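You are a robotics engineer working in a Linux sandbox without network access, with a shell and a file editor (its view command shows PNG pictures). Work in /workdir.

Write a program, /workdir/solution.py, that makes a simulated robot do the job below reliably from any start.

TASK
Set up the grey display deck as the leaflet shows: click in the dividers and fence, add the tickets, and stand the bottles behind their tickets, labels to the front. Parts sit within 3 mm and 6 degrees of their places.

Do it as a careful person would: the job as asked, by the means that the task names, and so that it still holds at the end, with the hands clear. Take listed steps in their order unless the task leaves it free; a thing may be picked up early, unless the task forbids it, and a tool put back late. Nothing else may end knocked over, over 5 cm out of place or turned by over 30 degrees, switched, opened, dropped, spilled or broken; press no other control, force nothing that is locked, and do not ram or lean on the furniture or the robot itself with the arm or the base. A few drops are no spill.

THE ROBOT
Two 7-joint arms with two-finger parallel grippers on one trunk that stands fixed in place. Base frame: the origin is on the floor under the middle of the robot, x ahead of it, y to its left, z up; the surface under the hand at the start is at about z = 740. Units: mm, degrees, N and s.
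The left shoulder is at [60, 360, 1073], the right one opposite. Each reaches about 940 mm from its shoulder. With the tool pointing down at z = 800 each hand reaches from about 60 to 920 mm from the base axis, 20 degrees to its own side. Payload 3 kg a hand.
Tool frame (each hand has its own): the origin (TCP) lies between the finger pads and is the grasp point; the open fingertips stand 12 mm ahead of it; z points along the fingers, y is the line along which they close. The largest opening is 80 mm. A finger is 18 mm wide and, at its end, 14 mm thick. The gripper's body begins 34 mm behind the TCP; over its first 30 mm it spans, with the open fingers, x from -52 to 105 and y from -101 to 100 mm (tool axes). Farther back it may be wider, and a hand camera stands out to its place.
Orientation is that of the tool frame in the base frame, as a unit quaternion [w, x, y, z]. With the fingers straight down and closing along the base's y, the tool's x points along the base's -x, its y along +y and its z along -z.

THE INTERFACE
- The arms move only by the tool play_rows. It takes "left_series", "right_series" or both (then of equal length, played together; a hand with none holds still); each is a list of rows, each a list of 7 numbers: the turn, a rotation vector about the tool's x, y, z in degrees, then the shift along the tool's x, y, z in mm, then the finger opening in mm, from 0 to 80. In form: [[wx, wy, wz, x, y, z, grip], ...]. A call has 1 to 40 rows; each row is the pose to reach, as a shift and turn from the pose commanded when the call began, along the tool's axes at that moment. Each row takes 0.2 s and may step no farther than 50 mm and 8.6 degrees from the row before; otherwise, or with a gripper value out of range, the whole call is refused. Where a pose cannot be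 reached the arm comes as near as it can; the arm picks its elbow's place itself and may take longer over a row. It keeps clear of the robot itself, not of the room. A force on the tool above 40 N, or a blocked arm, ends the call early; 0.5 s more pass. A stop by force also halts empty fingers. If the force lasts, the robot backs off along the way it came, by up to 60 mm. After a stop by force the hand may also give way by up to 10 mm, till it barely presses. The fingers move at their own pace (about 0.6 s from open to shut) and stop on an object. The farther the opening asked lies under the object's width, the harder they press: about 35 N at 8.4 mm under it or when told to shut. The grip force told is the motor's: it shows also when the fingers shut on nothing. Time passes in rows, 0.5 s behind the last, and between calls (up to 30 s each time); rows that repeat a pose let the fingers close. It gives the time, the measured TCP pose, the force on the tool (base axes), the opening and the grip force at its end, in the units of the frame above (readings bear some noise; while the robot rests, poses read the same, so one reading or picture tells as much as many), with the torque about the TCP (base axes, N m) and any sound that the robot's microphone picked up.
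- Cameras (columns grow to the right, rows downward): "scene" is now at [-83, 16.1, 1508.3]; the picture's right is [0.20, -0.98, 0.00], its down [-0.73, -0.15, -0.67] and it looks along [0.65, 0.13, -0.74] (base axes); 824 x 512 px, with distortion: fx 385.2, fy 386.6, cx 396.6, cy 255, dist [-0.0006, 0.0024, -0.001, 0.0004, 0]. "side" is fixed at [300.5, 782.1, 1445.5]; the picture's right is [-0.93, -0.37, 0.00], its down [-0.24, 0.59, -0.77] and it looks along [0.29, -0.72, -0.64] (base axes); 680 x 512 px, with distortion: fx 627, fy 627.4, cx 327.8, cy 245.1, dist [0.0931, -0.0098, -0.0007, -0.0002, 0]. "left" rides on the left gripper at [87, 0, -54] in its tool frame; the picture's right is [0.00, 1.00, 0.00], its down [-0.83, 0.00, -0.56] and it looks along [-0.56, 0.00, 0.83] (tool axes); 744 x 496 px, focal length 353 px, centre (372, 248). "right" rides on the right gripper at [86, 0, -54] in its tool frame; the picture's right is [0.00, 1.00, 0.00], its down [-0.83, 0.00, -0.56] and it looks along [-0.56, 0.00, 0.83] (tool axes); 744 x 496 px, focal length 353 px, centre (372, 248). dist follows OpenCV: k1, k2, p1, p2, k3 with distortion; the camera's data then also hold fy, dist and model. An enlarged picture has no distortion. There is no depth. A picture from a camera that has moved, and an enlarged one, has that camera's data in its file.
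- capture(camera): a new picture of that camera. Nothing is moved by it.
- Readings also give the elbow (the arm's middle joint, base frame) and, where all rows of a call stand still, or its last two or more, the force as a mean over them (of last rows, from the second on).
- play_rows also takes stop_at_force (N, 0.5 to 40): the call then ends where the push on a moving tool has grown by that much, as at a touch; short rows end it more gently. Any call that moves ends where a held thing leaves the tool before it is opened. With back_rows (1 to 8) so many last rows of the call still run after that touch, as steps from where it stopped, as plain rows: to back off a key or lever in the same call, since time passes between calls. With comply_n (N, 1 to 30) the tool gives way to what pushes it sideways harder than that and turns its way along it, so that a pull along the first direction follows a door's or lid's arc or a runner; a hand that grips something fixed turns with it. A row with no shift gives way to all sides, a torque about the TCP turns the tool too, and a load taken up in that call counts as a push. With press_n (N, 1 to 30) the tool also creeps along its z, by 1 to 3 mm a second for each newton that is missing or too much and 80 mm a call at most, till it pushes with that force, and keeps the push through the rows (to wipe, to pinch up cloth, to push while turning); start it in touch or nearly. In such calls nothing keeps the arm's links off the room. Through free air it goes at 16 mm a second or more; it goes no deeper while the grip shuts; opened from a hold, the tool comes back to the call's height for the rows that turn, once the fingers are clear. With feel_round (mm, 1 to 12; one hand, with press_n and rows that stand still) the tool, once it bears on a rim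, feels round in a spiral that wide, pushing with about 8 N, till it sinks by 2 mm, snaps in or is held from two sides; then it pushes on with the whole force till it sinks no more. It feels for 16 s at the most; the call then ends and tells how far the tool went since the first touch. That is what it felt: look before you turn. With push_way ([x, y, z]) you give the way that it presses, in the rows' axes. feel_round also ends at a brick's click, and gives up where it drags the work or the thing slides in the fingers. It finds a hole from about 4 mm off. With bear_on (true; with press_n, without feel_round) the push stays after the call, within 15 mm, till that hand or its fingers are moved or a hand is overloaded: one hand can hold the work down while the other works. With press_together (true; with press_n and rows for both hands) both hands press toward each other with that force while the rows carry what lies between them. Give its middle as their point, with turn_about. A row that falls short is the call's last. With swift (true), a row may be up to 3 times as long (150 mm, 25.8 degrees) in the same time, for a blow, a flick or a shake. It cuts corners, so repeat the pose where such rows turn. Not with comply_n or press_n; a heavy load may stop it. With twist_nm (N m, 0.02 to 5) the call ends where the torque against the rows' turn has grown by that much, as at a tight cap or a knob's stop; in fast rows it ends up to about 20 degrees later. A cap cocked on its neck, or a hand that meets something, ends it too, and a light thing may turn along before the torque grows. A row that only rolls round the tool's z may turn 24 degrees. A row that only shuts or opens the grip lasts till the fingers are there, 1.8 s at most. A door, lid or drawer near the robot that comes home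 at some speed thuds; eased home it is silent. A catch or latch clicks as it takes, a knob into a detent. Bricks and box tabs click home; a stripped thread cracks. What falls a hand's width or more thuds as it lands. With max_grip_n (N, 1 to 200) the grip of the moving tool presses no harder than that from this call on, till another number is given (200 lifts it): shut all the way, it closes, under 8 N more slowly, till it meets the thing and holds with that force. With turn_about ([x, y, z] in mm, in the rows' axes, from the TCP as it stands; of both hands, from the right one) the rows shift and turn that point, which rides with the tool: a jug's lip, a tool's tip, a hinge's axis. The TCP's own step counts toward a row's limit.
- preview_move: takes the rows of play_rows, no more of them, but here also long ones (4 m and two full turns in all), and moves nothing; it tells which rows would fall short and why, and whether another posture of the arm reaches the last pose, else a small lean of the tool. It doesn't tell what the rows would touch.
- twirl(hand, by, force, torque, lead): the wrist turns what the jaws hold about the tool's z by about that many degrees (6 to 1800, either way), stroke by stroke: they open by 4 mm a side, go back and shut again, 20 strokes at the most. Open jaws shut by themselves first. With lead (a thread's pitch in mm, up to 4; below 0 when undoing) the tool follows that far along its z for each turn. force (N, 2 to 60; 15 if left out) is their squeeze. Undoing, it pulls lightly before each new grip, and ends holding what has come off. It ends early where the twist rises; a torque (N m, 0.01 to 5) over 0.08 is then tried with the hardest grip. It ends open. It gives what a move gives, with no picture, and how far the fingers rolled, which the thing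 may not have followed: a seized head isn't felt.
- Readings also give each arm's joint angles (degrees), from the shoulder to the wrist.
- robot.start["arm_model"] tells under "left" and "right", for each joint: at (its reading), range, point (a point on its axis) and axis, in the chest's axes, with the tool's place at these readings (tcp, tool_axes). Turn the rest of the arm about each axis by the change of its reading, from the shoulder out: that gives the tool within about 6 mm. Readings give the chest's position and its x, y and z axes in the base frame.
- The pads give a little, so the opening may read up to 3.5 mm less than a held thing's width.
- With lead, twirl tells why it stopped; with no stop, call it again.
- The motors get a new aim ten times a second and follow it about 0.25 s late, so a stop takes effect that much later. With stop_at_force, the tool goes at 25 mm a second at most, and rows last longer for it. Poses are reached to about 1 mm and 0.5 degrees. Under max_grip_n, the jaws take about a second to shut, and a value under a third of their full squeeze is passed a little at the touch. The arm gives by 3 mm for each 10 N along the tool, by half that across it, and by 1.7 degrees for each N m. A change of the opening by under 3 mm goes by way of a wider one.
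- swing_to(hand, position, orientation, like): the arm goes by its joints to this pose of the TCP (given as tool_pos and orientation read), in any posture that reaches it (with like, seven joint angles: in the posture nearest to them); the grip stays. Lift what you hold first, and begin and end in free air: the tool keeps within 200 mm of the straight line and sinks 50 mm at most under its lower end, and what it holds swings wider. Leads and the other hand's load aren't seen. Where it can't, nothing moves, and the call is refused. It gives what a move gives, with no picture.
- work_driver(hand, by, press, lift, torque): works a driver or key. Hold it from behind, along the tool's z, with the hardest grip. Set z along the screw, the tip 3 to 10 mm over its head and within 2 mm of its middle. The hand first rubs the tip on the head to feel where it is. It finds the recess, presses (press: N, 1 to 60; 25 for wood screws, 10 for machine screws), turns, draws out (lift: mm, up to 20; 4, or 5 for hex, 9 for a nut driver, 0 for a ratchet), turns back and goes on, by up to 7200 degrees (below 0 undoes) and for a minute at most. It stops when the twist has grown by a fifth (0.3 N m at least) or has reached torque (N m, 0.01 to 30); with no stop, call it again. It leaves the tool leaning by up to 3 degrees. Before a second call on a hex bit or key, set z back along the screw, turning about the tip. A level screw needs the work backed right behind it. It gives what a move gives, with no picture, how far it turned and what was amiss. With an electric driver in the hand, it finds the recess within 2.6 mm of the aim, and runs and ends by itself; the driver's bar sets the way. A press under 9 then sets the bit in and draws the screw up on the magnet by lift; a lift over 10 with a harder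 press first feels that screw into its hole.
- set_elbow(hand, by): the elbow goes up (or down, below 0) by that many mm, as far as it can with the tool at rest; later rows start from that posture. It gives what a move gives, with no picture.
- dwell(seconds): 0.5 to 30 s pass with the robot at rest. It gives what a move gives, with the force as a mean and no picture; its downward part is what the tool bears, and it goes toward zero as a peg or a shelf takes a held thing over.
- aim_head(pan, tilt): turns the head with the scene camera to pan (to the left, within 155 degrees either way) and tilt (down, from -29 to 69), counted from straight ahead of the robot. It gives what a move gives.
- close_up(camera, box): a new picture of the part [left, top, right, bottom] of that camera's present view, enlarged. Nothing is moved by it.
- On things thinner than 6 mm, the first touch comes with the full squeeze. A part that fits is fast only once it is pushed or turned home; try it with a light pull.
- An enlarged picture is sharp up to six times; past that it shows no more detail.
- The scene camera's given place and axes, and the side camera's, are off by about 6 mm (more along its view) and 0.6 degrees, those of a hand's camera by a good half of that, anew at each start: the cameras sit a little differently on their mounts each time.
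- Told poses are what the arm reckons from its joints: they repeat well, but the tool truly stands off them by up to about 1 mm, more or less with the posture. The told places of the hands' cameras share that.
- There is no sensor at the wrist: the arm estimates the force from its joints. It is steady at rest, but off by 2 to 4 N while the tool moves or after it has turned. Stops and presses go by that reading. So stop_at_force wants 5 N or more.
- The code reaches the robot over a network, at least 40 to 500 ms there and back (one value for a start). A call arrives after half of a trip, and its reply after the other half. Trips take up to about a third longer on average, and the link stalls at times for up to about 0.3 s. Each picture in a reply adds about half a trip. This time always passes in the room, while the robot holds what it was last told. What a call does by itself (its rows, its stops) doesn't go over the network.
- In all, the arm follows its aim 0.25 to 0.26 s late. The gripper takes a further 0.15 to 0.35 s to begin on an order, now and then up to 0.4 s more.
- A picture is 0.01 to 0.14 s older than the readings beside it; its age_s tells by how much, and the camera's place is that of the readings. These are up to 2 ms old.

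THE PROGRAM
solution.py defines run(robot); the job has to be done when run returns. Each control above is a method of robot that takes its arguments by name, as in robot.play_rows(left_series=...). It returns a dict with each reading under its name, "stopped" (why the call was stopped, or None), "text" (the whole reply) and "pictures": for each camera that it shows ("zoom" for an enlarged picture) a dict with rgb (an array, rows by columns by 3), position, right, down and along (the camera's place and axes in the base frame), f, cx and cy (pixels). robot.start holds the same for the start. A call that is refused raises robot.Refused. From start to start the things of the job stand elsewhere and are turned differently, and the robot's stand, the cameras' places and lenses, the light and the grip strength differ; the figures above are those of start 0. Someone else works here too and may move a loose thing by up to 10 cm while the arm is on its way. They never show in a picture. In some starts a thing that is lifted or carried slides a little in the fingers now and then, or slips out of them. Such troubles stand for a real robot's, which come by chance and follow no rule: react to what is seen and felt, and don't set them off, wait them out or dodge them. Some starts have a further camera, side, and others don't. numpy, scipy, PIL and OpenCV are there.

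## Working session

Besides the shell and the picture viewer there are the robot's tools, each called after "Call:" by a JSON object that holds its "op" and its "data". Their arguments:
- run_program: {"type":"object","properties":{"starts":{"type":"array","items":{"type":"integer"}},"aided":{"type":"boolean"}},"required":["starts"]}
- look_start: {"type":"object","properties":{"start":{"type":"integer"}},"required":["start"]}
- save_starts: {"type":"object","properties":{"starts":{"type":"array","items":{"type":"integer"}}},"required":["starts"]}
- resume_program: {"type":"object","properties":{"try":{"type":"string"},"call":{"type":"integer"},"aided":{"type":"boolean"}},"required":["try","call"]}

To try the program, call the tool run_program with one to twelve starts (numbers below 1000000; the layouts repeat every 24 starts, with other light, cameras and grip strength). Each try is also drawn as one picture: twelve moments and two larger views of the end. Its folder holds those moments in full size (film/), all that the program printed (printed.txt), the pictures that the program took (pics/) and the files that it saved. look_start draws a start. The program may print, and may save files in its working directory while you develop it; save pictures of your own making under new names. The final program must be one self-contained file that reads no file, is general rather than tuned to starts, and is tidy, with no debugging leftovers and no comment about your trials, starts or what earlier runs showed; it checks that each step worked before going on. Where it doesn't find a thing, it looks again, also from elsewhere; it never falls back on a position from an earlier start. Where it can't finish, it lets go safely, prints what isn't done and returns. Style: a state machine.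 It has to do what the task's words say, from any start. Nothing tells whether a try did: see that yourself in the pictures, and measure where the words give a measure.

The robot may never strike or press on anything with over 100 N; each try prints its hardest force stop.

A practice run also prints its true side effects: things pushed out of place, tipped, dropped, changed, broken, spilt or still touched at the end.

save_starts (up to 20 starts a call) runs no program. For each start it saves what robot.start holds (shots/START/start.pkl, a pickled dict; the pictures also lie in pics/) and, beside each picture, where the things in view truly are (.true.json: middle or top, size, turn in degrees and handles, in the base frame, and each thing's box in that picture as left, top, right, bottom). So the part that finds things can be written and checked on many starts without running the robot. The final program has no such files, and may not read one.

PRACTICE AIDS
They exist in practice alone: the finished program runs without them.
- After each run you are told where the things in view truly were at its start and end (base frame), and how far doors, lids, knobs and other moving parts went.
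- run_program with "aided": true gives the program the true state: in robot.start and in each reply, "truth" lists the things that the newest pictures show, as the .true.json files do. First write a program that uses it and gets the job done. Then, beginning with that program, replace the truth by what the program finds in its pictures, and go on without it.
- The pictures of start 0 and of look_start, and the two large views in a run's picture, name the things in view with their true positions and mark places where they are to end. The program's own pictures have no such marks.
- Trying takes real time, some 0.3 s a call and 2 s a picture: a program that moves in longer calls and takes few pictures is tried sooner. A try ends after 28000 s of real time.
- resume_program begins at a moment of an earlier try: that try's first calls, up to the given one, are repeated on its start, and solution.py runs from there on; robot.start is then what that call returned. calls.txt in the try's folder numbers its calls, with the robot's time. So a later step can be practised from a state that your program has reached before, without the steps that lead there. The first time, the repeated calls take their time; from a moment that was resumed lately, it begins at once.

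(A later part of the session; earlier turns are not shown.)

Call:
{"op": "run_program", "data": {"starts": [326,330,331,332,333,335]}}

```text
start 326: the program ran to its end; ended at 1597 s after 913 calls; force stops 0; side effects: none; picture: runs/047_start326/film.png
truly, at the start (base frame, mm): pine price ticket middle [591.0, 59.0, 759.0], turned 35.0 degrees; small pine disinfectant bottle middle [727.0, 231.0, 762.0], turned -88.0 degrees; small pine disinfectant bottle middle [739.0, 422.0, 763.0], turned -84.0 degrees; whitener price ticket middle [631.0, 110.0, 759.0], turned -164.0 degrees; small fabric whitener bottle middle [639.0, 331.0, 762.0], turned -92.0 degrees; small fabric whitener bottle middle [611.0, -176.0, 762.0], turned -171.0 degrees; rose price ticket middle [636.0, 152.0, 759.0], turned -172.0 degrees; small rose floor cleaner bottle middle [885.0, 386.0, 763.0], turned 172.0 degrees; small rose floor cleaner bottle middle [851.0, 248.0, 811.0], turned 41.0 degrees; lane divider middle [805.0, -115.0, 769.0], turned -85.0 degrees; lane divider middle [805.0, -184.0, 769.0], turned -106.0 degrees; front fence middle [853.0, -264.0, 756.0], turned -22.0 degrees; offer peg middle [660.0, 558.0, 752.0], turned 90.0 degrees
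truly, at the end (base frame, mm): pine price ticket middle [701.0, 120.0, 769.0], turned -90.0 degrees; small pine disinfectant bottle middle [773.0, 120.0, 829.0], turned -92.0 degrees; small pine disinfectant bottle middle [829.0, 120.0, 829.0], turned -88.0 degrees; whitener price ticket middle [701.0, 50.0, 769.0], turned -90.0 degrees; small fabric whitener bottle middle [828.0, 50.0, 829.0], turned -90.0 degrees; small fabric whitener bottle middle [772.0, 51.0, 829.0], turned -90.0 degrees; rose price ticket middle [701.0, -21.0, 769.0], turned -90.0 degrees; small rose floor cleaner bottle middle [772.0, -20.0, 829.0], turned -90.0 degrees; small rose floor cleaner bottle middle [828.0, -21.0, 829.0], turned -89.0 degrees; lane divider middle [805.0, 15.0, 779.0], turned -90.0 degrees; lane divider middle [805.0, 85.0, 779.0], turned -90.0 degrees; front fence middle [730.0, 50.0, 766.0], turned 90.0 degrees
The display is set up.
Troubles on the way: the divider is not down in its slot; the left arm was stopped: stopped in row 2 (left hand): the held thing left the tool; the commanded pose is now the measured one; the hand camera does not show the deck well; the hand camera does not show the deck well; the hand camera does not show the deck well; the hand camera does not show the deck well; the hand camera does not show the deck well; the hand camera does not show the deck well; the rose bottle is not in its place.

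start 330: the program ran to its end; ended at 856 s after 471 calls; force stops 0; side effects: none; picture: runs/047_start330/film.png
truly, at the start (base frame, mm): pine price ticket middle [560.0, 28.0, 759.0], turned -175.0 degrees; small pine disinfectant bottle middle [620.0, 231.0, 762.0], turned -90.0 degrees; small pine disinfectant bottle middle [646.0, 422.0, 763.0], turned -82.0 degrees; whitener price ticket middle [490.0, 29.0, 759.0], turned -83.0 degrees; small fabric whitener bottle middle [617.0, 319.0, 762.0], turned -88.0 degrees; small fabric whitener bottle middle [537.0, -202.0, 762.0], turned 154.0 degrees; rose price ticket middle [518.0, 141.0, 759.0], turned -106.0 degrees; small rose floor cleaner bottle middle [820.0, 366.0, 763.0], turned -172.0 degrees; small rose floor cleaner bottle middle [755.0, 235.0, 811.0], turned 40.0 degrees; lane divider middle [691.0, -137.0, 769.0], turned -91.0 degrees; lane divider middle [675.0, -196.0, 769.0], turned -85.0 degrees; front fence middle [770.0, -244.0, 756.0], turned 5.0 degrees; thumb nut middle [680.0, 493.0, 747.0], turned 90.0 degrees; offer peg middle [560.0, 558.0, 752.0], turned 90.0 degrees; offer peg middle [620.0, 558.0, 752.0], turned 90.0 degrees; thumb nut middle [710.0, 555.0, 747.0], turned 90.0 degrees
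truly, at the end (base frame, mm): pine price ticket middle [601.0, 121.0, 769.0], turned -90.0 degrees; small pine disinfectant bottle middle [672.0, 122.0, 829.0], turned -90.0 degrees; small pine disinfectant bottle middle [729.0, 122.0, 829.0], turned -91.0 degrees; whitener price ticket middle [601.0, 50.0, 769.0], turned -90.0 degrees; small fabric whitener bottle middle [729.0, 50.0, 829.0], turned -90.0 degrees; small fabric whitener bottle middle [671.0, 50.0, 829.0], turned -91.0 degrees; rose price ticket middle [601.0, -20.0, 769.0], turned -90.0 degrees; small rose floor cleaner bottle middle [672.0, -20.0, 829.0], turned -90.0 degrees; small rose floor cleaner bottle middle [729.0, -20.0, 829.0], turned -91.0 degrees; lane divider middle [704.0, 86.0, 779.0], turned -90.0 degrees; lane divider middle [704.0, 15.0, 779.0], turned -90.0 degrees; front fence middle [630.0, 50.0, 766.0], turned 90.0 degrees; offer peg middle [560.0, 558.0, 752.0], turned 90.0 degrees; drink mix name block middle [560.0, 645.0, 756.0], turned -85.0 degrees; offer peg middle [620.0, 558.0, 752.0], turned 90.0 degrees
The display is set up.

start 331: the program ran to its end; ended at 757 s after 432 calls; force stops 0; side effects: none; picture: runs/047_start331/film.png
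truly, at the start (base frame, mm): pine price ticket middle [523.0, 128.0, 759.0], turned -46.0 degrees; small pine disinfectant bottle middle [631.0, 342.0, 762.0], turned -89.0 degrees; small pine disinfectant bottle middle [644.0, 516.0, 763.0], turned -83.0 degrees; whitener price ticket middle [512.0, 45.0, 759.0], turned -123.0 degrees; small fabric whitener bottle middle [556.0, 415.0, 762.0], turned -91.0 degrees; small fabric whitener bottle middle [518.0, -95.0, 762.0], turned 177.0 degrees; rose price ticket middle [515.0, 311.0, 759.0], turned 59.0 degrees; small rose floor cleaner bottle middle [788.0, 465.0, 763.0], turned -180.0 degrees; small rose floor cleaner bottle middle [755.0, 335.0, 811.0], turned 40.0 degrees; lane divider middle [664.0, -38.0, 769.0], turned -90.0 degrees; lane divider middle [758.0, -98.0, 769.0], turned -102.0 degrees; front fence middle [701.0, -172.0, 756.0], turned -10.0 degrees; offer peg middle [560.0, 658.0, 752.0], turned 90.0 degrees; thumb nut middle [680.0, 593.0, 747.0], turned 90.0 degrees
truly, at the end (base frame, mm): pine price ticket middle [601.0, 220.0, 769.0], turned -90.0 degrees; small pine disinfectant bottle middle [673.0, 220.0, 829.0], turned -90.0 degrees; small pine disinfectant bottle middle [729.0, 220.0, 829.0], turned -90.0 degrees; whitener price ticket middle [601.0, 150.0, 769.0], turned -90.0 degrees; small fabric whitener bottle middle [673.0, 150.0, 829.0], turned -90.0 degrees; small fabric whitener bottle middle [729.0, 150.0, 829.0], turned -90.0 degrees; rose price ticket middle [601.0, 79.0, 769.0], turned -90.0 degrees; small rose floor cleaner bottle middle [672.0, 78.0, 829.0], turned -90.0 degrees; small rose floor cleaner bottle middle [730.0, 79.0, 829.0], turned -91.0 degrees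; lane divider middle [705.0, 185.0, 779.0], turned -90.0 degrees; lane divider middle [705.0, 115.0, 779.0], turned -90.0 degrees; front fence middle [630.0, 150.0, 766.0], turned 90.0 degrees; offer peg middle [560.0, 658.0, 752.0], turned 90.0 degrees
The display is set up.

start 332: the program ran to its end; ended at 800 s after 499 calls; force stops 0; side effects: none; picture: runs/047_start332/film.png
truly, at the start (base frame, mm): pine price ticket middle [507.0, 148.0, 759.0], turned -104.0 degrees; small pine disinfectant bottle middle [634.0, 280.0, 762.0], turned -91.0 degrees; small pine disinfectant bottle middle [565.0, 454.0, 763.0], turned -83.0 degrees; whitener price ticket middle [499.0, 81.0, 759.0], turned 8.0 degrees; small fabric whitener bottle middle [626.0, 363.0, 762.0], turned -91.0 degrees; small fabric whitener bottle middle [531.0, -101.0, 762.0], turned -178.0 degrees; rose price ticket middle [508.0, 226.0, 759.0], turned 3.0 degrees; small rose floor cleaner bottle middle [850.0, 425.0, 763.0], turned 168.0 degrees; small rose floor cleaner bottle middle [756.0, 304.0, 811.0], turned 34.0 degrees; lane divider middle [670.0, -64.0, 769.0], turned -110.0 degrees; lane divider middle [709.0, -128.0, 769.0], turned -76.0 degrees; front fence middle [715.0, -225.0, 756.0], turned 11.0 degrees
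truly, at the end (base frame, mm): pine price ticket middle [601.0, 171.0, 769.0], turned -90.0 degrees; small pine disinfectant bottle middle [729.0, 172.0, 829.0], turned -89.0 degrees; small pine disinfectant bottle middle [672.0, 171.0, 829.0], turned -89.0 degrees; whitener price ticket middle [601.0, 100.0, 769.0], turned -90.0 degrees; small fabric whitener bottle middle [671.0, 101.0, 829.0], turned -89.0 degrees; small fabric whitener bottle middle [728.0, 100.0, 829.0], turned -88.0 degrees; rose price ticket middle [601.0, 30.0, 769.0], turned -90.0 degrees; small rose floor cleaner bottle middle [671.0, 30.0, 829.0], turned -89.0 degrees; small rose floor cleaner bottle middle [727.0, 30.0, 829.0], turned -92.0 degrees; lane divider middle [705.0, 135.0, 779.0], turned -90.0 degrees; lane divider middle [705.0, 65.0, 779.0], turned -90.0 degrees; front fence middle [630.0, 100.0, 766.0], turned 90.0 degrees; offer peg middle [560.0, 608.0, 752.0], turned 90.0 degrees; drink mix name block middle [560.0, 695.0, 756.0], turned -85.0 degrees; offer peg middle [620.0, 608.0, 752.0], turned 90.0 degrees
The display is set up.
Troubles on the way: the right arm was stopped: stopped in row 9 (right hand): the held thing left the tool; the commanded pose is now the measured one.

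start 333: the program ran to its end; ended at 851 s after 488 calls; force stops 0; side effects: none; picture: runs/047_start333/film.png
truly, at the start (base frame, mm): pine price ticket middle [557.0, 115.0, 759.0], turned -36.0 degrees; small pine disinfectant bottle middle [613.0, 264.0, 762.0], turned -87.0 degrees; small pine disinfectant bottle middle [624.0, 471.0, 763.0], turned -91.0 degrees; whitener price ticket middle [509.0, 41.0, 759.0], turned 127.0 degrees; small fabric whitener bottle middle [632.0, 358.0, 762.0], turned -97.0 degrees; small fabric whitener bottle middle [494.0, -129.0, 762.0], turned 171.0 degrees; rose price ticket middle [516.0, 191.0, 759.0], turned -92.0 degrees; small rose floor cleaner bottle middle [870.0, 410.0, 763.0], turned -179.0 degrees; small rose floor cleaner bottle middle [750.0, 269.0, 811.0], turned 50.0 degrees; lane divider middle [634.0, -84.0, 769.0], turned -86.0 degrees; lane divider middle [719.0, -124.0, 769.0], turned -84.0 degrees; front fence middle [681.0, -223.0, 756.0], turned 31.0 degrees
truly, at the end (base frame, mm): pine price ticket middle [601.0, 170.0, 769.0], turned -90.0 degrees; small pine disinfectant bottle middle [730.0, 171.0, 829.0], turned -90.0 degrees; small pine disinfectant bottle middle [673.0, 172.0, 829.0], turned -89.0 degrees; whitener price ticket middle [601.0, 100.0, 769.0], turned -90.0 degrees; small fabric whitener bottle middle [729.0, 99.0, 829.0], turned -90.0 degrees; small fabric whitener bottle middle [672.0, 100.0, 829.0], turned -90.0 degrees; rose price ticket middle [601.0, 30.0, 769.0], turned -90.0 degrees; small rose floor cleaner bottle middle [672.0, 30.0, 829.0], turned -90.0 degrees; small rose floor cleaner bottle middle [729.0, 29.0, 829.0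], turned -90.0 degrees; lane divider middle [705.0, 65.0, 779.0], turned -90.0 degrees; lane divider middle [705.0, 135.0, 779.0], turned -90.0 degrees; front fence middle [630.0, 100.0, 766.0], turned 90.0 degrees; offer peg middle [560.0, 608.0, 752.0], turned 90.0 degrees; drink mix name block middle [560.0, 695.0, 756.0], turned -85.0 degrees; offer peg middle [620.0, 608.0, 752.0], turned 90.0 degrees
The display is set up.
Troubles on the way: the pine bottle is not where it was.

start 335: the program ran to its end; ended at 780 s after 490 calls; force stops 0; side effects: none; picture: runs/047_start335/film.png
truly, at the start (base frame, mm): pine price ticket middle [509.0, 35.0, 759.0], turned -113.0 degrees; small pine disinfectant bottle middle [526.0, 219.0, 762.0], turned -89.0 degrees; small pine disinfectant bottle middle [539.0, 419.0, 763.0], turned -75.0 degrees; whitener price ticket middle [538.0, -61.0, 759.0], turned -91.0 degrees; small fabric whitener bottle middle [613.0, 313.0, 762.0], turned -96.0 degrees; small fabric whitener bottle middle [517.0, -178.0, 762.0], turned 178.0 degrees; rose price ticket middle [519.0, 104.0, 759.0], turned -108.0 degrees; small rose floor cleaner bottle middle [746.0, 362.0, 763.0], turned 169.0 degrees; small rose floor cleaner bottle middle [746.0, 234.0, 811.0], turned 40.0 degrees; lane divider middle [638.0, -108.0, 769.0], turned -72.0 degrees; lane divider middle [619.0, -191.0, 769.0], turned -56.0 degrees; front fence middle [737.0, -261.0, 756.0], turned -4.0 degrees; offer peg middle [560.0, 558.0, 752.0], turned 90.0 degrees
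truly, at the end (base frame, mm): pine price ticket middle [601.0, 121.0, 769.0], turned -90.0 degrees; small pine disinfectant bottle middle [729.0, 122.0, 829.0], turned -88.0 degrees; small pine disinfectant bottle middle [673.0, 121.0, 829.0], turned -91.0 degrees; whitener price ticket middle [601.0, 50.0, 769.0], turned -90.0 degrees; small fabric whitener bottle middle [671.0, 52.0, 829.0], turned -89.0 degrees; small fabric whitener bottle middle [728.0, 52.0, 829.0], turned -88.0 degrees; rose price ticket middle [601.0, -20.0, 769.0], turned -90.0 degrees; small rose floor cleaner bottle middle [671.0, -19.0, 829.0], turned -88.0 degrees; small rose floor cleaner bottle middle [730.0, -20.0, 829.0], turned -91.0 degrees; lane divider middle [704.0, 15.0, 779.0], turned -90.0 degrees; lane divider middle [704.0, 86.0, 779.0], turned -90.0 degrees; front fence middle [630.0, 50.0, 766.0], turned 90.0 degrees; offer peg middle [560.0, 558.0, 752.0], turned 90.0 degrees; drink mix name block middle [560.0, 645.0, 756.0], turned -85.0 degrees; offer peg middle [620.0, 558.0, 752.0], turned 90.0 degrees
The display is set up.
```

```bash
cd /workdir && cmp solution.py bak/14/solution.py && echo same && python3 -m py_compile solution.py && wc -l solution.py
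```

```text
same
2671 solution.py
```

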